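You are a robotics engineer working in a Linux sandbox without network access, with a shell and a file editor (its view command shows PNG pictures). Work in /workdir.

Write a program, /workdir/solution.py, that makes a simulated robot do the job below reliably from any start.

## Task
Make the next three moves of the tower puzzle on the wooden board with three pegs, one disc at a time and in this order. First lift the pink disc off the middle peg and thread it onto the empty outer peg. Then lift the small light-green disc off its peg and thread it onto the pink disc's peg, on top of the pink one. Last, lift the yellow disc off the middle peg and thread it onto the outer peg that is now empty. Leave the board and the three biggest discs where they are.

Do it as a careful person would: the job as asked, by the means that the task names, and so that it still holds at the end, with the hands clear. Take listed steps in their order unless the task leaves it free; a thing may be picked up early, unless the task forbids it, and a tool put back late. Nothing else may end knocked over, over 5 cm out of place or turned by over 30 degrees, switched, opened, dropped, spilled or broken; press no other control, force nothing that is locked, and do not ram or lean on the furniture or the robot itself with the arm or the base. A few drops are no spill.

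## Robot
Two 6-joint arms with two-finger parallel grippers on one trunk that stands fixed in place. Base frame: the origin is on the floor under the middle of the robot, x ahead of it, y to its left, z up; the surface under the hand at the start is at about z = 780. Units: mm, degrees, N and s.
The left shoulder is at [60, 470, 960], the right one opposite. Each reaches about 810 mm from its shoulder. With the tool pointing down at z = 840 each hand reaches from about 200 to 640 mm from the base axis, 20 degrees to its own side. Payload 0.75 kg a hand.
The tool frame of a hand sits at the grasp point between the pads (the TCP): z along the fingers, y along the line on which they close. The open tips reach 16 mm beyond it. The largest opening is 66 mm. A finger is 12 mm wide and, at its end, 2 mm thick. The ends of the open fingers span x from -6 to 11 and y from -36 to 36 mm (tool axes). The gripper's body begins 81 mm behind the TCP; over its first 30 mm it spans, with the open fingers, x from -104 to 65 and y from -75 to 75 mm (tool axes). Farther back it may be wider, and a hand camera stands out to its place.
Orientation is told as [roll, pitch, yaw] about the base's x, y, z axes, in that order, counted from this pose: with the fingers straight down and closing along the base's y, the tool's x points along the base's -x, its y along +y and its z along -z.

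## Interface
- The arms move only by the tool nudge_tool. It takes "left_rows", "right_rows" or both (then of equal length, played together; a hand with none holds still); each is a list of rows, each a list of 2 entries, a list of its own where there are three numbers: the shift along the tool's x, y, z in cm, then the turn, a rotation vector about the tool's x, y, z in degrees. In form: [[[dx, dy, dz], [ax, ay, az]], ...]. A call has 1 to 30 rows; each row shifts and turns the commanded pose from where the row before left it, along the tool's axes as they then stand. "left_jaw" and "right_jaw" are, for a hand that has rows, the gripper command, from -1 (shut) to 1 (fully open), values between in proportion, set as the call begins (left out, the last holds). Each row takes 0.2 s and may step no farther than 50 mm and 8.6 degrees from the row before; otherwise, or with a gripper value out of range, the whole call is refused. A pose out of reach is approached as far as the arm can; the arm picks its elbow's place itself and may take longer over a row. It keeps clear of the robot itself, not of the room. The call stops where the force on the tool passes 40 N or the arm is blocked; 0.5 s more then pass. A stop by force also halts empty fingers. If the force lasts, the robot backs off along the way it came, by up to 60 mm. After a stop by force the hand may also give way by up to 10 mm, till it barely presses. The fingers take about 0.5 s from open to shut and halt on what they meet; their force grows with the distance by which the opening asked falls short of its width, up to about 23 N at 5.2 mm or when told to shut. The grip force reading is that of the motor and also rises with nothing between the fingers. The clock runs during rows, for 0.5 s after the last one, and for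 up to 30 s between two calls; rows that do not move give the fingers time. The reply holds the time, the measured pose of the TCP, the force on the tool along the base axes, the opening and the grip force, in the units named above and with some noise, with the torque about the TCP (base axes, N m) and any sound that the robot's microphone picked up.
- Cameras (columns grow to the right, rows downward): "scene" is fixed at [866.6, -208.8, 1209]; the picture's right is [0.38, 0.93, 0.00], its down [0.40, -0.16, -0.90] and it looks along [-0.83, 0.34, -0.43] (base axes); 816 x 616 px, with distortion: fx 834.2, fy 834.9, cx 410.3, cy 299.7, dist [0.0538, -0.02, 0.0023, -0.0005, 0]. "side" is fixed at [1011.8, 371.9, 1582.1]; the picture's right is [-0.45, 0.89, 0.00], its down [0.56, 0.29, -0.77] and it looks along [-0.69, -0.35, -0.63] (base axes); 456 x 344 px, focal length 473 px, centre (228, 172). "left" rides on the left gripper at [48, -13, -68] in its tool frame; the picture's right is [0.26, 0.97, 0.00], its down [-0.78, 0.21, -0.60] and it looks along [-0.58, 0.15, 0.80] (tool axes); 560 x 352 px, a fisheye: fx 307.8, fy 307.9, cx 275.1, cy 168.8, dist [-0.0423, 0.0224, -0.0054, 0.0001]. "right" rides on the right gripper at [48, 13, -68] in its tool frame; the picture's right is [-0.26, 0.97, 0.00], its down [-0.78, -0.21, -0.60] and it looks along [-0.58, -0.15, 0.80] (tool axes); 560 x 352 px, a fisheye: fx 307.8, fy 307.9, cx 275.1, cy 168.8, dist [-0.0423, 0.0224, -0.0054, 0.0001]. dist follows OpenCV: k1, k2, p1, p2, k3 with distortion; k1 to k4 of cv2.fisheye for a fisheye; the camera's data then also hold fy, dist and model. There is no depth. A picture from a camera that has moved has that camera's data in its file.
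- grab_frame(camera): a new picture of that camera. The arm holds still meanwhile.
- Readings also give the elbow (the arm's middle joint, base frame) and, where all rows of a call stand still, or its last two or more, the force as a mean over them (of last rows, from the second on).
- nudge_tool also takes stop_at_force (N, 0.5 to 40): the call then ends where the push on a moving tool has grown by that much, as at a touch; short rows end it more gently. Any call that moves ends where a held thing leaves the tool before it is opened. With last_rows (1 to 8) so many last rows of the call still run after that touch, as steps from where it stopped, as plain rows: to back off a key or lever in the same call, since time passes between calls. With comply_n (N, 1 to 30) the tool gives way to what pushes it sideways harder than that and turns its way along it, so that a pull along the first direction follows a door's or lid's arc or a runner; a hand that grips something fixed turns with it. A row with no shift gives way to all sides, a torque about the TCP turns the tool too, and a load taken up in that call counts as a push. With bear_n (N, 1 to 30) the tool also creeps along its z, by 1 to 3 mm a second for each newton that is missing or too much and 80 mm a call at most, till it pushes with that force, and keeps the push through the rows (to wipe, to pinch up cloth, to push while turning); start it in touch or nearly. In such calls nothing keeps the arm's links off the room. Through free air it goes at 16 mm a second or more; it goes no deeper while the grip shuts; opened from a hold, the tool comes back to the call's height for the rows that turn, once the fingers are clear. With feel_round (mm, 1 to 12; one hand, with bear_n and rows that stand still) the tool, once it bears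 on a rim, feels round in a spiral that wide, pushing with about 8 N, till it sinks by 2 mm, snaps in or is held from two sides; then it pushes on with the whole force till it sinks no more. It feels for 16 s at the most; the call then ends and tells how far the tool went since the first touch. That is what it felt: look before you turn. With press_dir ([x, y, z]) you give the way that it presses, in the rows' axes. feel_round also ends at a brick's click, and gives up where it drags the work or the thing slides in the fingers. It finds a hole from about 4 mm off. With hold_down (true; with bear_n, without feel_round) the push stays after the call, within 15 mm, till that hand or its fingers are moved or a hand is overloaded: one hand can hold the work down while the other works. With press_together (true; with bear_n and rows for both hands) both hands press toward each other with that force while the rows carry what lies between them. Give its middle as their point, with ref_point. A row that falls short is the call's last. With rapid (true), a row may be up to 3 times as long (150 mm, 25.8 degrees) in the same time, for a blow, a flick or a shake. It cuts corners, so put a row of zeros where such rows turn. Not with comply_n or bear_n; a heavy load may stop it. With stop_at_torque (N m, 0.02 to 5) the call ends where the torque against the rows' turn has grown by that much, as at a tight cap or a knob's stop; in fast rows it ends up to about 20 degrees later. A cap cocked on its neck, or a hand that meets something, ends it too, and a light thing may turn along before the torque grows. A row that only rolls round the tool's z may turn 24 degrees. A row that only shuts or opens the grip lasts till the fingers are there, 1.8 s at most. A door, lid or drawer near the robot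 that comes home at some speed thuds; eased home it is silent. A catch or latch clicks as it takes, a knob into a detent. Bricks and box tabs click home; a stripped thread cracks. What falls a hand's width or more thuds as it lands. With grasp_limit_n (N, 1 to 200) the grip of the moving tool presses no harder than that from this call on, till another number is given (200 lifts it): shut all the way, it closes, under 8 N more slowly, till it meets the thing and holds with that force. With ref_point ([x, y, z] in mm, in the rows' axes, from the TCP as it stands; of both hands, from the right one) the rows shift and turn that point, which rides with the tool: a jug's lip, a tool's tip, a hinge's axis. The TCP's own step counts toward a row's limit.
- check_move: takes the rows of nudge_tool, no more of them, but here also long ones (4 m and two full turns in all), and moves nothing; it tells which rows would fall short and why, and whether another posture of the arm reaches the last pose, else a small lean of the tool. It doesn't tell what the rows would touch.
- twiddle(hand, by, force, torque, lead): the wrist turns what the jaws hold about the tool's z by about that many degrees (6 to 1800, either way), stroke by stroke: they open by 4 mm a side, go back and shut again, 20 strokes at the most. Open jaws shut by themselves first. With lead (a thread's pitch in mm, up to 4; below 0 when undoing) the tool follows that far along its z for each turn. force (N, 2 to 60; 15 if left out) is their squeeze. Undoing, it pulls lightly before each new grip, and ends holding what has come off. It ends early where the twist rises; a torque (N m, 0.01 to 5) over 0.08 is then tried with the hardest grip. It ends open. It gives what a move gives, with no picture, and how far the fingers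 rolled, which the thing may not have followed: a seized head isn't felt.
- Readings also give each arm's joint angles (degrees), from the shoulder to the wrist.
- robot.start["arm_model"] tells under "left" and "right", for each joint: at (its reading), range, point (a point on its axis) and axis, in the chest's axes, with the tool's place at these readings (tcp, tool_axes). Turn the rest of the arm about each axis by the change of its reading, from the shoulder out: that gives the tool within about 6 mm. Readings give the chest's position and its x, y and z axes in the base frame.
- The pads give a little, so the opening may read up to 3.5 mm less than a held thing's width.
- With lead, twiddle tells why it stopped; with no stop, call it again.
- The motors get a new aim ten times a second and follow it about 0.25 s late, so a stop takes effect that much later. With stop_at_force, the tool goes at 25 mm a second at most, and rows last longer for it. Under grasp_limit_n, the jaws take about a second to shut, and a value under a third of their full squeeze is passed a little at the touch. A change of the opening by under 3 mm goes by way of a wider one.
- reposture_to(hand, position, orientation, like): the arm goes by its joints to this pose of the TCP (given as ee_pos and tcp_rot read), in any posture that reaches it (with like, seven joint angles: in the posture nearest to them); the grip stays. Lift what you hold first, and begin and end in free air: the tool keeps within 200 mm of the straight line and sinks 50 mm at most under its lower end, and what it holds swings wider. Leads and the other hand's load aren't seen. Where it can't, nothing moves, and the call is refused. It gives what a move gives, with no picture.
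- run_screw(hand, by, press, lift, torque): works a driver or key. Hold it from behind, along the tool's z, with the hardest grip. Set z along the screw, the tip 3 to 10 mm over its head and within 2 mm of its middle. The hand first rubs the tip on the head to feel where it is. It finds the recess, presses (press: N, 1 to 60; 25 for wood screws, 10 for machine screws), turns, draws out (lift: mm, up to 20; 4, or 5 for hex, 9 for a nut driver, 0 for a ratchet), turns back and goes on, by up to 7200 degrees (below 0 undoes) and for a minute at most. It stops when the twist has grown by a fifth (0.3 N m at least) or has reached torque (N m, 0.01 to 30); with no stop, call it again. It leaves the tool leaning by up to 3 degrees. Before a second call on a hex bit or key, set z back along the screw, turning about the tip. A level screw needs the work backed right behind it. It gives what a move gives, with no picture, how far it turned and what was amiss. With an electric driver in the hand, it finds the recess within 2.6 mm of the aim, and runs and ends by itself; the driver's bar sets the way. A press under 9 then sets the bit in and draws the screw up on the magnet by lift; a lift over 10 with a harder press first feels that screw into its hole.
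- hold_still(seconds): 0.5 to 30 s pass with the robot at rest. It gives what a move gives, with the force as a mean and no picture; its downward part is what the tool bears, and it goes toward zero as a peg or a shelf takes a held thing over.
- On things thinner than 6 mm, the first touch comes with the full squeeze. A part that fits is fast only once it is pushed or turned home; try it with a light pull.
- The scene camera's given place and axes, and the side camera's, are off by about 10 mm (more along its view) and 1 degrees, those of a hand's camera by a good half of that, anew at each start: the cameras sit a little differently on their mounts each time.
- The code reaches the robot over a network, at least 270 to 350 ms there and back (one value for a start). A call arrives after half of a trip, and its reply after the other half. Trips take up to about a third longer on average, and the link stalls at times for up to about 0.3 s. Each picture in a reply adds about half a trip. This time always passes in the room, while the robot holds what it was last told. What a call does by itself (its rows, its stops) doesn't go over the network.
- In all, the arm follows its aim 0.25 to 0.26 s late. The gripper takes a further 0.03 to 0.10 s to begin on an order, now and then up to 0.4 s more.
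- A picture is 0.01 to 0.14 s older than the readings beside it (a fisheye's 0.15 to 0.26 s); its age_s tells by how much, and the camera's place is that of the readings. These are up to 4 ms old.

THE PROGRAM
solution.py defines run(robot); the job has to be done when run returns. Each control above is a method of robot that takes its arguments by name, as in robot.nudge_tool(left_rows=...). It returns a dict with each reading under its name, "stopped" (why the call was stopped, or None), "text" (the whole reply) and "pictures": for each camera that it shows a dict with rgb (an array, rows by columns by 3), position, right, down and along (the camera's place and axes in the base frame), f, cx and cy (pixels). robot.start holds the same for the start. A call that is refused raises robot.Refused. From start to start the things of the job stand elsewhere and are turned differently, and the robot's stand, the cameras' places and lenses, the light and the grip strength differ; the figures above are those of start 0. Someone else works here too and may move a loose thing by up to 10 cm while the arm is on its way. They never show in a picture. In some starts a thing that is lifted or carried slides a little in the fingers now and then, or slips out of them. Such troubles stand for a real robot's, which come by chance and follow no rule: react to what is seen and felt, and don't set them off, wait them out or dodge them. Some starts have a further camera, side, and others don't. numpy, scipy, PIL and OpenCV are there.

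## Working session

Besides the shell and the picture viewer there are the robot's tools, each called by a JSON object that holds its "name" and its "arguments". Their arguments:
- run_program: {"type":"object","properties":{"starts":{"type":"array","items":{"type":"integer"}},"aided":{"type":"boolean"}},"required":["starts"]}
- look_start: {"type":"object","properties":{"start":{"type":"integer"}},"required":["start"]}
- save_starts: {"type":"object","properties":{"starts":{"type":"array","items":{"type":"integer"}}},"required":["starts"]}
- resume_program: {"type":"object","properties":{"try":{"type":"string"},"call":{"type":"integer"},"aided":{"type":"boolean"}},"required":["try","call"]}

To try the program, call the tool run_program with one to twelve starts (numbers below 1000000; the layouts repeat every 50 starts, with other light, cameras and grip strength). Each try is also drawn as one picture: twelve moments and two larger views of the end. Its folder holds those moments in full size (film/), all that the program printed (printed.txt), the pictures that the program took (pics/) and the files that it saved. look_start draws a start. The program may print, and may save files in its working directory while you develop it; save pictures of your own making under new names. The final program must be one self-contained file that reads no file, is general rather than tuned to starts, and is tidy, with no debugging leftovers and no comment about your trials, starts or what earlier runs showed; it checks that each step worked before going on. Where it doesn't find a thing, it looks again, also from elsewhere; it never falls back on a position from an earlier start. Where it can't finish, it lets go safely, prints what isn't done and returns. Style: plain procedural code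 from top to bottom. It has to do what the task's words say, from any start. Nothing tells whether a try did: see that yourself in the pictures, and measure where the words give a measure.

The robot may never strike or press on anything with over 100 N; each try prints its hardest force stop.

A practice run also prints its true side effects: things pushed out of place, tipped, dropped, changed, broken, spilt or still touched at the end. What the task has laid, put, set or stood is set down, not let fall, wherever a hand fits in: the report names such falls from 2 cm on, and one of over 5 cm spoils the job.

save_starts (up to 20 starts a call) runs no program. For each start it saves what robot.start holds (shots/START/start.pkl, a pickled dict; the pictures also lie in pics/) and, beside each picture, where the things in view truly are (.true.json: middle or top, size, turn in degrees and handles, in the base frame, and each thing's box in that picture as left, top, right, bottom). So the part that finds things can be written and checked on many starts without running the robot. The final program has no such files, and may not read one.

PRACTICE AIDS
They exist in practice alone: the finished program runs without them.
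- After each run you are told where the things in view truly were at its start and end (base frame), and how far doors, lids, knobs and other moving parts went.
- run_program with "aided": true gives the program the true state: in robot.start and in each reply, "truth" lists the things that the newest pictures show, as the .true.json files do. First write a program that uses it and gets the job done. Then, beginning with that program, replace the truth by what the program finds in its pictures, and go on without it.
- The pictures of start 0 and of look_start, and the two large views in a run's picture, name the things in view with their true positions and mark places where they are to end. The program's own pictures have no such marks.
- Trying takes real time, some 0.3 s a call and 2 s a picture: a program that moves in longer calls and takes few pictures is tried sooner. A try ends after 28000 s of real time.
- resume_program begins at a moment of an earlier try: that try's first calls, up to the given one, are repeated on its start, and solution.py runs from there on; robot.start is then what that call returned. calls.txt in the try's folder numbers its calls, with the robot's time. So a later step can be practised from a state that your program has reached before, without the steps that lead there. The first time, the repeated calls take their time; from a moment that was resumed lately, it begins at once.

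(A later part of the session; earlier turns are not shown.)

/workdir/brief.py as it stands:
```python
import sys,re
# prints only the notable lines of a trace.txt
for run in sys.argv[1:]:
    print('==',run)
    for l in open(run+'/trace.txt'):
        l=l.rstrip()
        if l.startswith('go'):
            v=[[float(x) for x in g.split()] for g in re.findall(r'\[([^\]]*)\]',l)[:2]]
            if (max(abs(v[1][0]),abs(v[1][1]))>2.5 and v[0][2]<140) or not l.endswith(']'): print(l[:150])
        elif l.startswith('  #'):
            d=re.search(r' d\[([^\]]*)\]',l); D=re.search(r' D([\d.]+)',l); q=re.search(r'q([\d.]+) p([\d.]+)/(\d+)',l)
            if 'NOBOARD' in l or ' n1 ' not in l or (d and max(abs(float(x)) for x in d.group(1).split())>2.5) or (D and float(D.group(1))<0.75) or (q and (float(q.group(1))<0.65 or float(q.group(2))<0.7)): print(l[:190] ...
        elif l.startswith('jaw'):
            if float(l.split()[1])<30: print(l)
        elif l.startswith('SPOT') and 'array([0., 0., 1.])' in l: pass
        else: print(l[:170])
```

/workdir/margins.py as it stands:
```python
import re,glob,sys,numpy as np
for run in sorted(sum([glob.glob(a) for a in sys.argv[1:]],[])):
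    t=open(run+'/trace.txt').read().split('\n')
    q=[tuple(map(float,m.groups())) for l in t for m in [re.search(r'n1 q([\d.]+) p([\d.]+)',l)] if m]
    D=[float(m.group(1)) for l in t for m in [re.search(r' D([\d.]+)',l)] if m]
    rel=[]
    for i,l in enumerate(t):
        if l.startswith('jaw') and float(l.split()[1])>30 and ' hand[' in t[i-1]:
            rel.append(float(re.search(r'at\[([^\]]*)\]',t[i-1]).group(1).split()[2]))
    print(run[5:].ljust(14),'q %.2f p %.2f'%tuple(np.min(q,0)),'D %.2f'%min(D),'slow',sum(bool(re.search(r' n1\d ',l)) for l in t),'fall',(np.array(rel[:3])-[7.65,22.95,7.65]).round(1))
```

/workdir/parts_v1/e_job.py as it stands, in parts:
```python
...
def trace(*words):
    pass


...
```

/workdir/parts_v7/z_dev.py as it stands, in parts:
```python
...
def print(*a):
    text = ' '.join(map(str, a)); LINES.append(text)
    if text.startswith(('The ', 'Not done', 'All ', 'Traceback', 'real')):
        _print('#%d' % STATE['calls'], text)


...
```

```bash
cd /workdir; cat > arrive.py <<'E'
import glob,re,sys,numpy as np
for f in sorted(glob.glob(sys.argv[1]+'/trace.txt')):
    L=open(f).read().split('\n'); o=[]
    for i,l in enumerate(L[:-1]):
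        if l.startswith('go'):
            v=[np.array(g.split(),float) for g in re.findall(r'\[([^\]]*)\]',l)[:2]]; n=L[i+1]
            if v[0][2]>157 and abs(v[0][0])>1 and n.startswith('  #') and ' at[' in n:
                at=np.array(re.search(r' at\[([^\]]*)\]',n).group(1).split(),float)
                o.append('%s%.0f/%.0f'%('h' if ' hand[' in n else 'o',np.hypot(*(at-v[0])[:2]),at[2]))
    print(f[5:-10],' '.join(o))
E
python3 arrive.py 'runs/028*'; python3 margins.py 'runs/028*'; python3 brief.py runs/028_start5815 | grep -v "^PLAN put\|^jaw\|^mount" | cut -c1-150
```

```text
028_start1104 o2/162 h2/157 o17/164 o1/163 h14/153 h1/164 o8/158 h4/158
028_start3004 o5/167 h1/160 o19/163 o0/164 h8/154 o9/161 h7/158
028_start315 o8/166 h1/157 o12/169 o1/161 h3/156 o7/161 h3/158
028_start5815 o8/165 h1/154 o13/170 o1/164 h5/158 o4/163 h3/158
028_start6113 o2/161 h1/157 o2/162 h1/162 o1/163 h1/157
028_start6241 o2/158 h4/159 o2/158 h4/160 o4/159 h2/161
028_start1104  q 0.89 p 0.89 D 0.84 slow 4 fall [1.  0.1 1. ]
028_start3004  q 0.91 p 0.94 D 0.83 slow 5 fall [5.2 1.1 3.2]
028_start315   q 0.89 p 0.90 D 0.83 slow 4 fall [1.4 0.2 0.8]
028_start5815  q 0.91 p 0.88 D 0.85 slow 5 fall [-0.1  1.4  1.4]
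028_start6113  q 0.90 p 0.84 D 0.86 slow 0 fall [0.8 0.4 1.2]
028_start6241  q 0.93 p 0.91 D 0.80 slow 1 fall [0.1 0.6 1. ]
== runs/028_start5815
room scene (array([431.1,  27. ]), np.float64(-3.7))
  #4 n12 q1.00 p0.99/126 at[-82.    7.8 185.1] d[10.3 14.8  2.1]
PLAN pick pink left 3.9 lean 45 heading -0 roll 0 board [421.2  13.1] err 2.2 [ 1.3 -4.6 -5.6]
  #10 n1 q1.00 p1.00/105 at[-16.8  -7.3 165.3] d[-5.1 -7.5  5.4]
  #52 n12 q0.98 p0.97/144 at[-79.9   8.  181.3] d[12.1 13.8  0.7]
PLAN pick light-green left 9.0 lean 55 heading -5 roll 0 board [421.3  13.3] err 1.8 [ 1.3 -4.6 -5.6]
PLAN pick light-green right 13.1 lean 50 heading 15 roll 0 board [421.3  13.3] err 0.0 [0. 0. 0.]
  #57 n1 q1.00 p1.00/130 at[-22.7 -75.7 170.1] d[-10.9  -8.7   7.5]
  #90 n1 q0.99 p1.00/73 at[ -8.6  65.8 157.9] d[ 2.9 -3.3 -4.1] D1.00 tilt[0.4 0.2] hand[ 4.   0.1 11.3] w33.0
  #109 n12 q0.96 p0.98/146 at[-79.5  10.2 179.1] d[12.1 16.4  0.3]
PLAN pick yellow left 14.9 lean 55 heading -0 roll 0 board [420.4  14. ] err 1.7 [ 1.3 -4.7 -5.5]
PLAN pick yellow right 3.5 lean 45 heading -0 roll 0 board [420.4  14. ] err 0.0 [0. 0. 0.]
  #115 n12 q0.99 p0.99/118 at[-100.5   16.4  180.8] d[-2.3 18.3  2. ]
PLAN pick yellow right 4.3 lean 45 heading -0 roll 0 board [422.   -4.3] err 2.1 [ 0.4 -2.4 -0.7]
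  #119 n1 q1.00 p1.00/108 at[-16.2   0.2 163.1] d[-4.5  1.5  3.4]
  #165 n12 q0.97 p0.93/122 at[-82.4  -9.3 180.2] d[10.5 -4.   1.1]
All three moves are made.
real time 297
```

```bash
cd /workdir && cp -r parts parts_v8 && python3 build.py solution.py parts/a_head.py parts/b_geom.py parts/c_vision.py parts/d_arm.py parts/e_job.py && cp solution.py final_v2.py && awk 'length>120' solution.py | wc -l && python3 -c "exec(open('solution.py').read())"
```

```text
0
```

{"name": "run_program", "arguments": {"starts": [7002,7104,7207,7309,7415,7518,7620,7725,7833,7939,8043,8149]}}

```text
start 7002: the program ran to its end; ended at 243 s after 159 calls; force stops 0; side effects: none; picture: runs/029_start7002/film.png
truly, at the start (base frame, mm): pink disc middle [471.0, -115.0, 861.0], turned -22.0 degrees; left peg top [474.0, -47.0, 792.0], turned -92.0 degrees; small green disc middle [468.0, -183.0, 800.0], turned -90.0 degrees; yellow disc middle [472.0, -115.0, 846.0], turned -39.0 degrees; right peg top [468.0, -183.0, 792.0], turned -92.0 degrees; large green disc middle [471.0, -115.0, 831.0], turned -56.0 degrees; orange disc middle [471.0, -115.0, 815.0], turned -73.0 degrees; blue disc middle [471.0, -116.0, 800.0], turned -90.0 degrees; wooden peg board middle [471.0, -115.0, 852.0], turned -92.0 degrees; terminal cover middle [603.0, 217.0, 816.0], turned to -0.0 degrees (shut 0.0, open 85.0); red stop button middle [630.0, 323.0, 869.0], slid to 0.0 (shut 0.0, open 4.0); mains cord middle [723.0, -121.0, 783.0]; power unit middle [673.0, 264.0, 818.0], turned -90.0 degrees
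truly, at the end (base frame, mm): pink disc middle [474.0, -47.0, 800.0], turned -41.0 degrees; left peg top [474.0, -48.0, 792.0], turned -92.0 degrees; small green disc middle [474.0, -49.0, 815.0], turned -111.0 degrees; yellow disc middle [471.0, -184.0, 800.0], turned -32.0 degrees; right peg top [470.0, -184.0, 792.0], turned -92.0 degrees; red stop button middle [630.0, 323.0, 869.0], slid to 0.0 (shut 0.0, open 4.0); large green disc middle [472.0, -117.0, 831.0], turned -56.0 degrees; orange disc middle [473.0, -116.0, 815.0], turned -73.0 degrees; blue disc middle [472.0, -117.0, 800.0], turned -90.0 degrees; terminal cover middle [603.0, 217.0, 816.0], turned to -0.0 degrees (shut 0.0, open 85.0); wooden peg board middle [472.0, -116.0, 852.0], turned -92.0 degrees
truly, parts that move: terminal cover turns from 0 (shut) to 85 (open) degrees: -0 at the start, -0 to -0 on the way, -0 at the end; red stop button slides from 0 (shut) to 4 (open) mm: 0 at the start, 0 to 0 on the way, 0 at the end
All three moves are made.

start 7104: the program ran to its end; ended at 278 s after 183 calls; force stops 0; side effects: none; picture: runs/029_start7104/film.png
truly, at the start (base frame, mm): pink disc middle [421.0, -33.0, 861.0], turned -22.0 degrees; left peg top [424.0, 35.0, 792.0], turned -92.0 degrees; small green disc middle [418.0, -101.0, 800.0], turned -90.0 degrees; yellow disc middle [421.0, -34.0, 846.0], turned -39.0 degrees; right peg top [418.0, -101.0, 792.0], turned -92.0 degrees; large green disc middle [421.0, -33.0, 831.0], turned -56.0 degrees; orange disc middle [421.0, -33.0, 815.0], turned -73.0 degrees; blue disc middle [421.0, -34.0, 800.0], turned -90.0 degrees; wooden peg board middle [421.0, -33.0, 852.0], turned -92.0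 degrees; terminal cover middle [553.0, 317.0, 816.0], turned to -0.0 degrees (shut 0.0, open 85.0)
truly, at the end (base frame, mm): pink disc middle [426.0, 35.0, 800.0], turned -36.0 degrees; left peg top [427.0, 35.0, 792.0], turned -91.0 degrees; small green disc middle [425.0, 35.0, 815.0], turned -109.0 degrees; yellow disc middle [424.0, -100.0, 800.0], turned -25.0 degrees; right peg top [423.0, -102.0, 792.0], turned -91.0 degrees; red stop button middle [581.0, 423.0, 869.0], slid to 0.0 (shut 0.0, open 4.0); terminal cover middle [553.0, 317.0, 816.0], turned to -0.0 degrees (shut 0.0, open 85.0); power unit middle [623.0, 364.0, 818.0], turned -90.0 degrees
truly, parts that move: terminal cover turns from 0 (shut) to 85 (open) degrees: -0 at the start, -0 to -0 on the way, -0 at the end; red stop button slides from 0 (shut) to 4 (open) mm: 0 at the start, 0 to 0 on the way, 0 at the end
The yellow disc: it has turned in the fingers.
All three moves are made.

start 7207: the program ran to its end; ended at 245 s after 172 calls; force stops 0; side effects: none; picture: runs/029_start7207/film.png
truly, at the start (base frame, mm): pink disc middle [421.0, -40.0, 861.0], turned -22.0 degrees; left peg top [424.0, 28.0, 792.0], turned -92.0 degrees; small green disc middle [418.0, -108.0, 800.0], turned -90.0 degrees; yellow disc middle [421.0, -41.0, 846.0], turned -39.0 degrees; right peg top [418.0, -108.0, 792.0], turned -92.0 degrees; large green disc middle [421.0, -40.0, 831.0], turned -56.0 degrees; orange disc middle [421.0, -40.0, 815.0], turned -73.0 degrees; blue disc middle [421.0, -41.0, 800.0], turned -90.0 degrees; wooden peg board middle [421.0, -40.0, 852.0], turned -92.0 degrees; terminal cover middle [553.0, 167.0, 816.0], turned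 to -0.0 degrees (shut 0.0, open 85.0); red stop button middle [580.0, 273.0, 869.0], slid to 0.0 (shut 0.0, open 4.0); power unit middle [623.0, 214.0, 818.0], turned -90.0 degrees; black capacitor middle [685.0, 258.0, 863.0], turned -90.0 degrees; mains cord middle [673.0, -171.0, 783.0]
truly, at the end (base frame, mm): pink disc middle [424.0, 27.0, 800.0], turned -32.0 degrees; left peg top [425.0, 26.0, 792.0], turned -93.0 degrees; small green disc middle [424.0, 26.0, 815.0], turned -107.0 degrees; yellow disc middle [419.0, -112.0, 800.0], turned -25.0 degrees; right peg top [418.0, -110.0, 792.0], turned -93.0 degrees; red stop button middle [580.0, 273.0, 869.0], slid to 0.0 (shut 0.0, open 4.0); servo drive middle [667.0, 431.0, 819.0], turned -98.0 degrees; terminal cover middle [553.0, 167.0, 816.0], turned to -0.0 degrees (shut 0.0, open 85.0); black capacitor middle [685.0, 258.0, 863.0], turned -90.0 degrees
truly, parts that move: terminal cover turns from 0 (shut) to 85 (open) degrees: -0 at the start, -0 to -0 on the way, -0 at the end; red stop button slides from 0 (shut) to 4 (open) mm: 0 at the start, 0 to 0 on the way, 0 at the end
All three moves are made.

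start 7309: the program ran to its end; ended at 250 s after 176 calls; force stops 0; side effects: none; picture: runs/029_start7309/film.png
truly, at the start (base frame, mm): pink disc middle [421.0, -103.0, 861.0], turned -22.0 degrees; left peg top [424.0, -35.0, 792.0], turned -92.0 degrees; small green disc middle [418.0, -171.0, 800.0], turned -90.0 degrees; yellow disc middle [422.0, -103.0, 846.0], turned -39.0 degrees; right peg top [418.0, -171.0, 792.0], turned -92.0 degrees; large green disc middle [421.0, -103.0, 831.0], turned -56.0 degrees; orange disc middle [421.0, -103.0, 815.0], turned -73.0 degrees; blue disc middle [421.0, -104.0, 800.0], turned -90.0 degrees; wooden peg board middle [421.0, -103.0, 852.0], turned -92.0 degrees; terminal cover middle [553.0, 267.0, 816.0], turned to -0.0 degrees (shut 0.0, open 85.0)
truly, at the end (base frame, mm): pink disc middle [422.0, -36.0, 800.0], turned -44.0 degrees; left peg top [424.0, -35.0, 792.0], turned -93.0 degrees; small green disc middle [423.0, -36.0, 815.0], turned -117.0 degrees; yellow disc middle [416.0, -170.0, 800.0], turned -25.0 degrees; right peg top [418.0, -171.0, 792.0], turned -93.0 degrees; red stop button middle [580.0, 373.0, 869.0], slid to 0.0 (shut 0.0, open 4.0); terminal cover middle [553.0, 267.0, 816.0], turned to -0.0 degrees (shut 0.0, open 85.0); large green disc middle [421.0, -103.0, 831.0], turned -56.0 degrees; orange disc middle [422.0, -102.0, 815.0], turned -73.0 degrees; black capacitor middle [685.0, 358.0, 863.0], turned -90.0 degrees; power unit middle [623.0, 314.0, 818.0], turned -90.0 degrees; blue disc middle [420.0, -103.0, 800.0], turned -90.0 degrees; wooden peg board middle [421.0, -103.0, 852.0], turned -93.0 degrees
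truly, parts that move: terminal cover turns from 0 (shut) to 85 (open) degrees: -0 at the start, -0 to -0 on the way, -0 at the end; red stop button slides from 0 (shut) to 4 (open) mm: 0 at the start, 0 to 0 on the way, 0 at the end
All three moves are made.

start 7415: the program ran to its end; ended at 270 s after 178 calls; force stops 0; side effects: none; picture: runs/029_start7415/film.png
truly, at the start (base frame, mm): pink disc middle [421.0, 4.0, 861.0], turned -22.0 degrees; left peg top [424.0, 72.0, 792.0], turned -92.0 degrees; small green disc middle [418.0, -64.0, 800.0], turned -90.0 degrees; yellow disc middle [422.0, 4.0, 846.0], turned -39.0 degrees; right peg top [418.0, -64.0, 792.0], turned -92.0 degrees; large green disc middle [421.0, 4.0, 831.0], turned -56.0 degrees; orange disc middle [421.0, 4.0, 815.0], turned -73.0 degrees; blue disc middle [421.0, 3.0, 800.0], turned -90.0 degrees; wooden peg board middle [421.0, 4.0, 852.0], turned -92.0 degrees; terminal cover middle [553.0, 317.0, 816.0], turned to -0.0 degrees (shut 0.0, open 85.0); mains cord middle [673.0, -21.0, 783.0]
truly, at the end (base frame, mm): pink disc middle [422.0, 73.0, 800.0], turned -36.0 degrees; left peg top [423.0, 73.0, 792.0], turned -92.0 degrees; small green disc middle [421.0, 73.0, 815.0], turned -100.0 degrees; yellow disc middle [419.0, -61.0, 800.0], turned -27.0 degrees; right peg top [418.0, -63.0, 792.0], turned -92.0 degrees; terminal cover middle [553.0, 317.0, 816.0], turned to -0.0 degrees (shut 0.0, open 85.0); black capacitor middle [685.0, 408.0, 863.0], turned -90.0 degrees; power unit middle [623.0, 364.0, 818.0], turned -90.0 degrees; servo drive middle [667.0, 581.0, 819.0], turned -98.0 degrees
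truly, parts that move: terminal cover turns from 0 (shut) to 85 (open) degrees: -0 at the start, -0 to -0 on the way, -0 at the end; red stop button slides from 0 (shut) to 4 (open) mm: 0 at the start, 0 to 0 on the way, 0 at the end
All three moves are made.

start 7518: the program ran to its end; ended at 255 s after 170 calls; force stops 0; side effects: none; picture: runs/029_start7518/film.png
truly, at the start (base frame, mm): pink disc middle [421.0, 39.0, 861.0], turned -22.0 degrees; left peg top [424.0, 107.0, 792.0], turned -92.0 degrees; small green disc middle [418.0, -29.0, 800.0], turned -90.0 degrees; yellow disc middle [422.0, 38.0, 846.0], turned -39.0 degrees; right peg top [418.0, -29.0, 792.0], turned -92.0 degrees; large green disc middle [421.0, 39.0, 831.0], turned -56.0 degrees; orange disc middle [422.0, 39.0, 815.0], turned -73.0 degrees; blue disc middle [421.0, 38.0, 800.0], turned -90.0 degrees; wooden peg board middle [421.0, 39.0, 852.0], turned -92.0 degrees; terminal cover middle [553.0, 317.0, 816.0], turned to -0.0 degrees (shut 0.0, open 85.0); red stop button middle [581.0, 423.0, 869.0], slid to 0.0 (shut 0.0, open 4.0); power unit middle [623.0, 364.0, 818.0], turned -90.0 degrees; mains cord middle [673.0, -21.0, 783.0]; black capacitor middle [685.0, 408.0, 863.0], turned -90.0 degrees
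truly, at the end (base frame, mm): pink disc middle [424.0, 103.0, 800.0], turned -41.0 degrees; left peg top [423.0, 103.0, 792.0], turned -92.0 degrees; small green disc middle [423.0, 105.0, 815.0], turned -120.0 degrees; yellow disc middle [418.0, -34.0, 800.0], turned -31.0 degrees; right peg top [417.0, -33.0, 792.0], turned -92.0 degrees; red stop button middle [581.0, 423.0, 869.0], slid to 0.0 (shut 0.0, open 4.0); terminal cover middle [553.0, 317.0, 816.0], turned to -0.0 degrees (shut 0.0, open 85.0); power unit middle [623.0, 364.0, 818.0], turned -90.0 degrees; black capacitor middle [685.0, 408.0, 863.0], turned -90.0 degrees
truly, parts that move: terminal cover turns from 0 (shut) to 85 (open) degrees: -0 at the start, -0 to -0 on the way, -0 at the end; red stop button slides from 0 (shut) to 4 (open) mm: 0 at the start, 0 to 0 on the way, 0 at the end
All three moves are made.

start 7620: the program ran to its end; ended at 232 s after 165 calls; force stops 0; side effects: none; picture: runs/029_start7620/film.png
truly, at the start (base frame, mm): pink disc middle [291.0, 25.0, 861.0], turned -22.0 degrees; left peg top [294.0, 93.0, 792.0], turned -92.0 degrees; small green disc middle [288.0, -43.0, 800.0], turned -90.0 degrees; yellow disc middle [292.0, 25.0, 846.0], turned -39.0 degrees; right peg top [288.0, -43.0, 792.0], turned -92.0 degrees; large green disc middle [291.0, 25.0, 831.0], turned -56.0 degrees; orange disc middle [291.0, 25.0, 815.0], turned -73.0 degrees; blue disc middle [291.0, 24.0, 800.0], turned -90.0 degrees; wooden peg board middle [291.0, 25.0, 852.0], turned -92.0 degrees; terminal cover middle [553.0, 267.0, 816.0], turned to -0.0 degrees (shut 0.0, open 85.0); red stop button middle [580.0, 373.0, 869.0], slid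 to 0.0 (shut 0.0, open 4.0); power unit middle [623.0, 314.0, 818.0], turned -90.0 degrees
truly, at the end (base frame, mm): pink disc middle [294.0, 92.0, 800.0], turned -47.0 degrees; left peg top [294.0, 92.0, 792.0], turned -93.0 degrees; small green disc middle [293.0, 93.0, 815.0], turned -117.0 degrees; yellow disc middle [288.0, -45.0, 800.0], turned -27.0 degrees; right peg top [287.0, -44.0, 792.0], turned -93.0 degrees; red stop button middle [580.0, 373.0, 869.0], slid to 0.0 (shut 0.0, open 4.0); terminal cover middle [553.0, 267.0, 816.0], turned to -0.0 degrees (shut 0.0, open 85.0); black capacitor middle [685.0, 358.0, 863.0], turned -90.0 degrees; servo plug middle [660.0, 482.0, 821.0], turned -8.0 degrees; power unit middle [623.0, 314.0, 818.0], turned -90.0 degrees; servo drive middle [667.0, 531.0, 819.0], turned -98.0 degrees
truly, parts that move: terminal cover turns from 0 (shut) to 85 (open) degrees: -0 at the start, -0 to -0 on the way, -0 at the end; red stop button slides from 0 (shut) to 4 (open) mm: 0 at the start, 0 to 0 on the way, 0 at the end
All three moves are made.

start 7725: the program ran to its end; ended at 279 s after 176 calls; force stops 0; side effects: none; picture: runs/029_start7725/film.png
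truly, at the start (base frame, mm): pink disc middle [421.0, -25.0, 861.0], turned -22.0 degrees; left peg top [424.0, 43.0, 792.0], turned -92.0 degrees; small green disc middle [418.0, -93.0, 800.0], turned -90.0 degrees; yellow disc middle [422.0, -25.0, 846.0], turned -39.0 degrees; right peg top [418.0, -93.0, 792.0], turned -92.0 degrees; large green disc middle [421.0, -25.0, 831.0], turned -56.0 degrees; orange disc middle [421.0, -25.0, 815.0], turned -73.0 degrees; blue disc middle [421.0, -26.0, 800.0], turned -90.0 degrees; wooden peg board middle [421.0, -25.0, 852.0], turned -92.0 degrees; terminal cover middle [553.0, 317.0, 816.0], turned to -0.0 degrees (shut 0.0, open 85.0); red stop button middle [580.0, 423.0, 869.0], slid to 0.0 (shut 0.0, open 4.0)
truly, at the end (base frame, mm): pink disc middle [424.0, 43.0, 800.0], turned -43.0 degrees; left peg top [424.0, 44.0, 792.0], turned -93.0 degrees; small green disc middle [424.0, 45.0, 815.0], turned -95.0 degrees; yellow disc middle [419.0, -93.0, 800.0], turned -26.0 degrees; right peg top [418.0, -92.0, 792.0], turned -93.0 degrees; red stop button middle [580.0, 423.0, 869.0], slid to 0.0 (shut 0.0, open 4.0); terminal cover middle [553.0, 317.0, 816.0], turned to -0.0 degrees (shut 0.0, open 85.0); power unit middle [623.0, 364.0, 818.0], turned -90.0 degrees; black capacitor middle [685.0, 408.0, 863.0], turned -90.0 degrees
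truly, parts that move: terminal cover turns from 0 (shut) to 85 (open) degrees: -0 at the start, -0 to -0 on the way, -0 at the end; red stop button slides from 0 (shut) to 4 (open) mm: 0 at the start, 0 to 0 on the way, 0 at the end
All three moves are made.

start 7833: the program ran to its end; ended at 254 s after 165 calls; force stops 0; side effects: none; picture: runs/029_start7833/film.png
truly, at the start (base frame, mm): pink disc middle [471.0, -114.0, 861.0], turned -22.0 degrees; left peg top [474.0, -46.0, 792.0], turned -92.0 degrees; small green disc middle [468.0, -182.0, 800.0], turned -90.0 degrees; yellow disc middle [472.0, -114.0, 846.0], turned -39.0 degrees; right peg top [468.0, -182.0, 792.0], turned -92.0 degrees; large green disc middle [471.0, -114.0, 831.0], turned -56.0 degrees; orange disc middle [471.0, -114.0, 815.0], turned -73.0 degrees; blue disc middle [471.0, -115.0, 800.0], turned -90.0 degrees; wooden peg board middle [471.0, -114.0, 852.0], turned -92.0 degrees; mains cord middle [723.0, -121.0, 783.0]; mains plug middle [745.0, -358.0, 678.0], turned 0.0 degrees; terminal cover middle [603.0, 217.0, 816.0], turned to -0.0 degrees (shut 0.0, open 85.0)
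truly, at the end (base frame, mm): pink disc middle [473.0, -46.0, 800.0], turned -38.0 degrees; left peg top [474.0, -45.0, 792.0], turned -92.0 degrees; small green disc middle [476.0, -46.0, 815.0], turned -112.0 degrees; yellow disc middle [470.0, -181.0, 800.0], turned -24.0 degrees; right peg top [468.0, -181.0, 792.0], turned -92.0 degrees; red stop button middle [630.0, 323.0, 869.0], slid to 0.0 (shut 0.0, open 4.0); large green disc middle [471.0, -114.0, 831.0], turned -56.0 degrees; orange disc middle [472.0, -113.0, 815.0], turned -73.0 degrees; terminal cover middle [603.0, 217.0, 816.0], turned to -0.0 degrees (shut 0.0, open 85.0); blue disc middle [471.0, -114.0, 800.0], turned -90.0 degrees; wooden peg board middle [471.0, -113.0, 852.0], turned -92.0 degrees
truly, parts that move: terminal cover turns from 0 (shut) to 85 (open) degrees: -0 at the start, -0 to -0 on the way, -0 at the end; red stop button slides from 0 (shut) to 4 (open) mm: 0 at the start, 0 to 0 on the way, 0 at the end
All three moves are made.

start 7939: the program ran to its end; ended at 240 s after 163 calls; force stops 0; side effects: none; picture: runs/029_start7939/film.png
truly, at the start (base frame, mm): pink disc middle [471.0, -130.0, 861.0], turned -22.0 degrees; left peg top [474.0, -62.0, 792.0], turned -92.0 degrees; small green disc middle [468.0, -198.0, 800.0], turned -90.0 degrees; yellow disc middle [472.0, -130.0, 846.0], turned -39.0 degrees; right peg top [468.0, -198.0, 792.0], turned -92.0 degrees; large green disc middle [471.0, -130.0, 831.0], turned -56.0 degrees; orange disc middle [471.0, -130.0, 815.0], turned -73.0 degrees; blue disc middle [471.0, -131.0, 800.0], turned -90.0 degrees; wooden peg board middle [471.0, -130.0, 852.0], turned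 -92.0 degrees; terminal cover middle [603.0, 267.0, 816.0], turned to -0.0 degrees (shut 0.0, open 85.0); mains cord middle [723.0, -71.0, 783.0]
truly, at the end (base frame, mm): pink disc middle [475.0, -60.0, 800.0], turned -46.0 degrees; left peg top [475.0, -62.0, 792.0], turned -92.0 degrees; small green disc middle [474.0, -62.0, 815.0], turned -116.0 degrees; yellow disc middle [471.0, -198.0, 800.0], turned -29.0 degrees; right peg top [469.0, -198.0, 792.0], turned -92.0 degrees; large green disc middle [472.0, -130.0, 831.0], turned -56.0 degrees; terminal cover middle [603.0, 267.0, 816.0], turned to -0.0 degrees (shut 0.0, open 85.0); orange disc middle [473.0, -129.0, 815.0], turned -73.0 degrees; blue disc middle [472.0, -130.0, 800.0], turned -90.0 degrees; wooden peg board middle [472.0, -130.0, 852.0], turned -92.0 degrees
truly, parts that move: terminal cover turns from 0 (shut) to 85 (open) degrees: -0 at the start, -0 to -0 on the way, -0 at the end; red stop button slides from 0 (shut) to 4 (open) mm: 0 at the start, 0 to 0 on the way, 0 at the end
All three moves are made.

start 8043: the program ran to its end; ended at 248 s after 164 calls; force stops 0; side effects: none; picture: runs/029_start8043/film.png
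truly, at the start (base frame, mm): pink disc middle [394.0, 75.0, 861.0], turned -22.0 degrees; left peg top [397.0, 143.0, 792.0], turned -92.0 degrees; small green disc middle [391.0, 7.0, 800.0], turned -90.0 degrees; yellow disc middle [395.0, 74.0, 846.0], turned -39.0 degrees; right peg top [391.0, 7.0, 792.0], turned -92.0 degrees; large green disc middle [394.0, 75.0, 831.0], turned -56.0 degrees; orange disc middle [395.0, 75.0, 815.0], turned -73.0 degrees; blue disc middle [394.0, 74.0, 800.0], turned -90.0 degrees; wooden peg board middle [394.0, 75.0, 852.0], turned -92.0 degrees; terminal cover middle [603.0, 317.0, 816.0], turned to -0.0 degrees (shut 0.0, open 85.0)
truly, at the end (base frame, mm): pink disc middle [398.0, 143.0, 800.0], turned -42.0 degrees; left peg top [397.0, 143.0, 792.0], turned -92.0 degrees; small green disc middle [396.0, 142.0, 815.0], turned -115.0 degrees; yellow disc middle [391.0, 7.0, 800.0], turned -20.0 degrees; right peg top [392.0, 6.0, 792.0], turned -92.0 degrees; red stop button middle [631.0, 423.0, 869.0], slid to 0.0 (shut 0.0, open 4.0); terminal cover middle [603.0, 317.0, 816.0], turned to -0.0 degrees (shut 0.0, open 85.0); large green disc middle [394.0, 74.0, 831.0], turned -56.0 degrees; orange disc middle [395.0, 75.0, 815.0], turned -73.0 degrees; blue disc middle [394.0, 74.0, 800.0], turned -90.0 degrees; wooden peg board middle [394.0, 74.0, 852.0], turned -92.0 degrees; power unit middle [673.0, 364.0, 818.0], turned -90.0 degrees
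truly, parts that move: terminal cover turns from 0 (shut) to 85 (open) degrees: -0 at the start, -0 to -0 on the way, -0 at the end; red stop button slides from 0 (shut) to 4 (open) mm: 0 at the start, 0 to 0 on the way, 0 at the end
All three moves are made.

start 8149: the program ran to its end; ended at 269 s after 178 calls; force stops 0; side effects: none; picture: runs/029_start8149/film.png
truly, at the start (base frame, mm): pink disc middle [421.0, -24.0, 861.0], turned -22.0 degrees; left peg top [424.0, 44.0, 792.0], turned -92.0 degrees; small green disc middle [418.0, -92.0, 800.0], turned -90.0 degrees; yellow disc middle [421.0, -25.0, 846.0], turned -39.0 degrees; right peg top [418.0, -92.0, 792.0], turned -92.0 degrees; large green disc middle [421.0, -24.0, 831.0], turned -56.0 degrees; orange disc middle [421.0, -24.0, 815.0], turned -73.0 degrees; blue disc middle [421.0, -25.0, 800.0], turned -90.0 degrees; wooden peg board middle [421.0, -24.0, 852.0], turned -92.0 degrees; terminal cover middle [553.0, 267.0, 816.0], turned to -0.0 degrees (shut 0.0, open 85.0); mains cord middle [673.0, -71.0, 783.0]; power unit middle [623.0, 314.0, 818.0], turned -90.0 degrees
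truly, at the end (base frame, mm): pink disc middle [426.0, 45.0, 800.0], turned -41.0 degrees; left peg top [424.0, 45.0, 792.0], turned -92.0 degrees; small green disc middle [425.0, 44.0, 815.0], turned -106.0 degrees; yellow disc middle [418.0, -91.0, 800.0], turned -25.0 degrees; right peg top [419.0, -91.0, 792.0], turned -92.0 degrees; terminal cover middle [553.0, 267.0, 816.0], turned to -0.0 degrees (shut 0.0, open 85.0); power unit middle [623.0, 314.0, 818.0], turned -90.0 degrees
truly, parts that move: terminal cover turns from 0 (shut) to 85 (open) degrees: -0 at the start, -0 to -0 on the way, -0 at the end; red stop button slides from 0 (shut) to 4 (open) mm: 0 at the start, 0 to 0 on the way, 0 at the end
All three moves are made.
```

```bash
cd /workdir; ls runs/029_start7104/film | tail -4; python3 - <<'E'
import glob,cv2,numpy as np
ims=[]
for r in sorted(glob.glob('/workdir/runs/029_*')):
    fs=sorted(f for f in glob.glob(r+'/film/*') if f.endswith(('.png','.jpg')))
    im=cv2.imread(r+'/film.png'); h,w=im.shape[:2]
    t=im[400:600,960:1280]
    t=cv2.resize(t,(448,280),interpolation=cv2.INTER_CUBIC); cv2.putText(t,r[-4:],(5,272),0,0.7,(0,255,255),2); ims.append(t)
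cv2.imwrite('/workdir/dbg/ends.png',np.vstack([np.hstack(ims[i:i+3]) for i in range(0,12,3)]))
E
cmp solution.py final_v2.py && cmp solution.py runs/029_start7104/solution.py && echo same; grep -n "#" solution.py | cut -c1-150 | grep -v -- "-----"
```

```text
08_160s.png
09_203s.png
10_238s.png
11_278s.png
same
11:# The puzzle. Its frame has the origin at the foot of the middle peg, z up and y along the row of
12:# pegs; the pegs are numbered -1, 0 and 1 along y, and the light-green disc begins on peg -1.
20:# The job: what the pegs bear at first, from the bottom up, and each move's disc and peg.
26:# In the puzzle's frame: where a lost disc is looked for (the board's picture, the fixed cameras, then
27:# spots of the table), and where a disc may be laid aside.
32:# Colours: middle and half width of the hue, least and greatest saturation.
38:# The hand, in its tool frame. A finger's corners and edges count y outward from its pad.
51:# The arm. A joint comes to rest beside its command: by about PLAY_MIDDLE, less or plus PLAY_HALF
52:# after a forward or a backward move (degrees; both are corrected from the readings as it goes).
275:            # An underside close over another disc mirrors it and shows no true edge.
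972:# job holds what is known of the job: the board's pose, the stacks, a stray or a held disc with its
973:# pose in the hand, the arm that works and the rotation in which its hand is to be.
1039:        # In the hand's shadow only the pegs may show; after a short step that is enough.
1195:# These give None if they worked, else a few words on what went wrong.
1352:    # The short way up and down again shows the joints' dead bands before they matter.
```

View /workdir/dbg/ends.png

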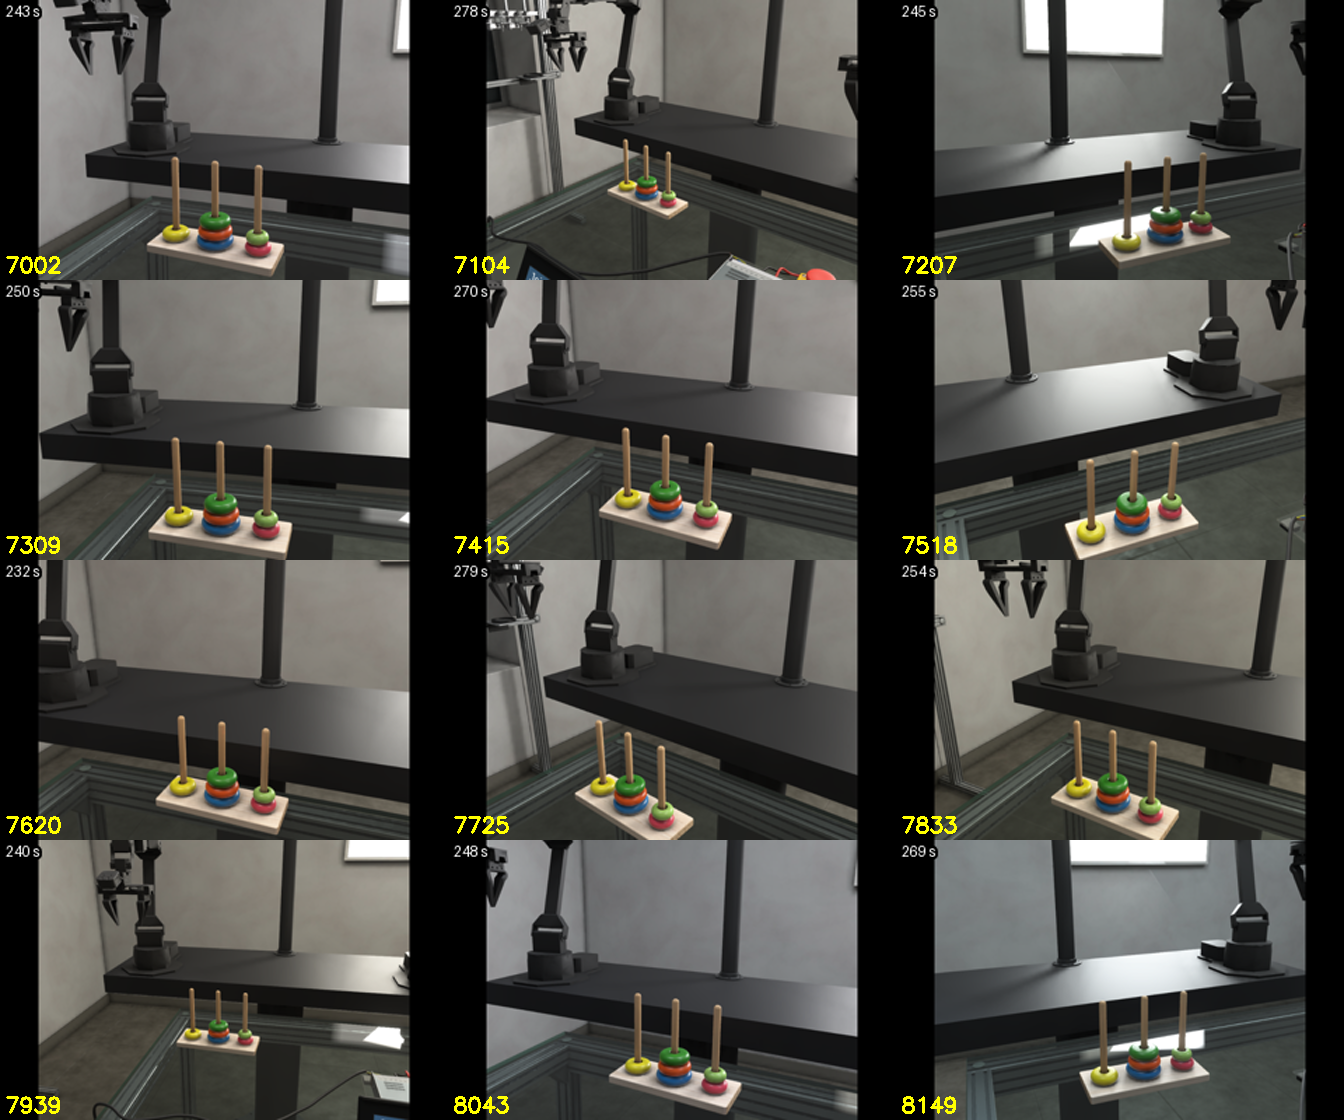

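View /workdir/runs/029_start7104/film.png

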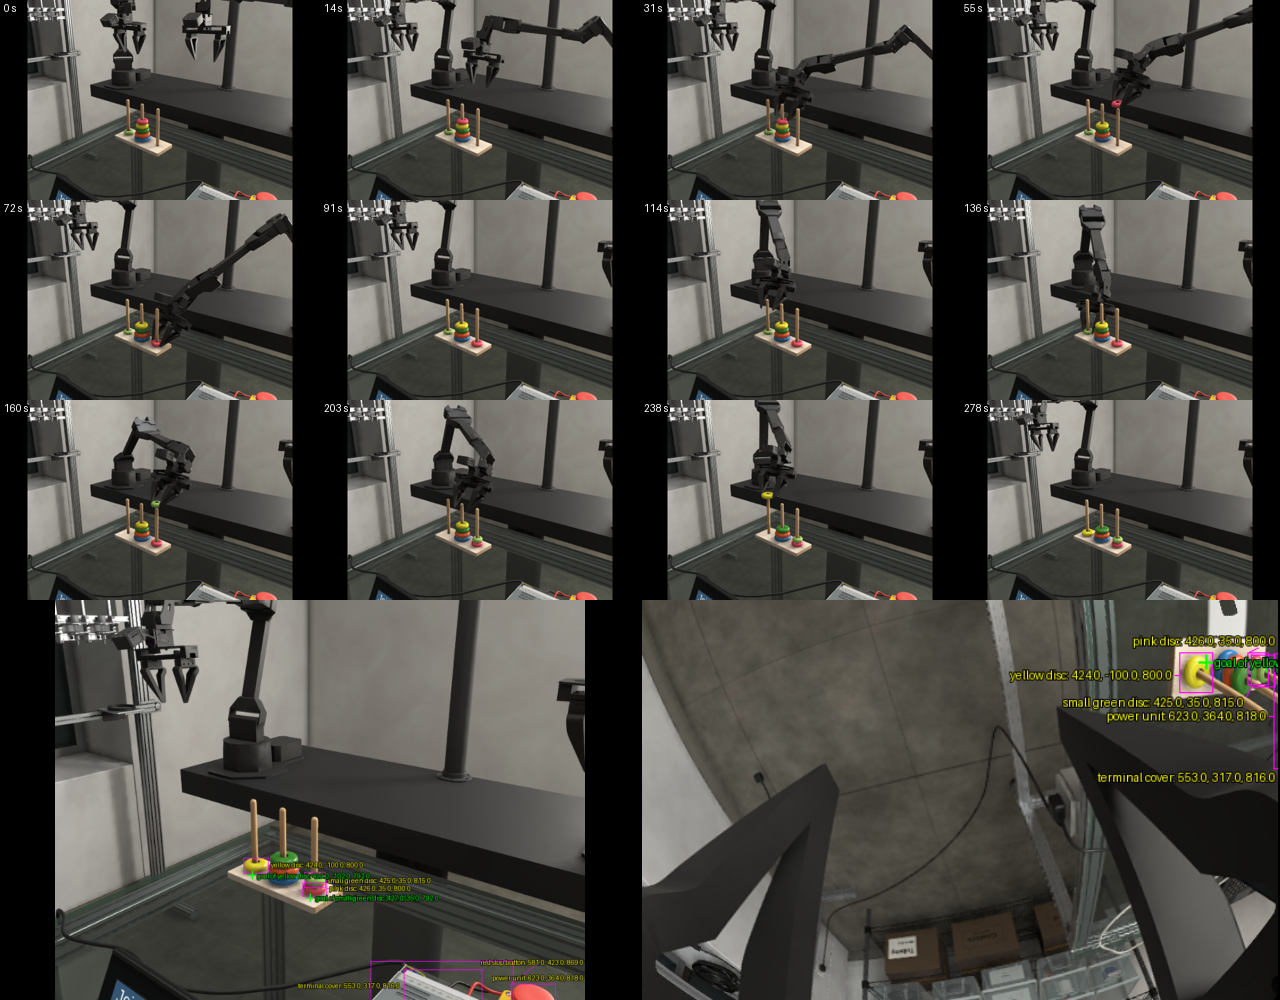

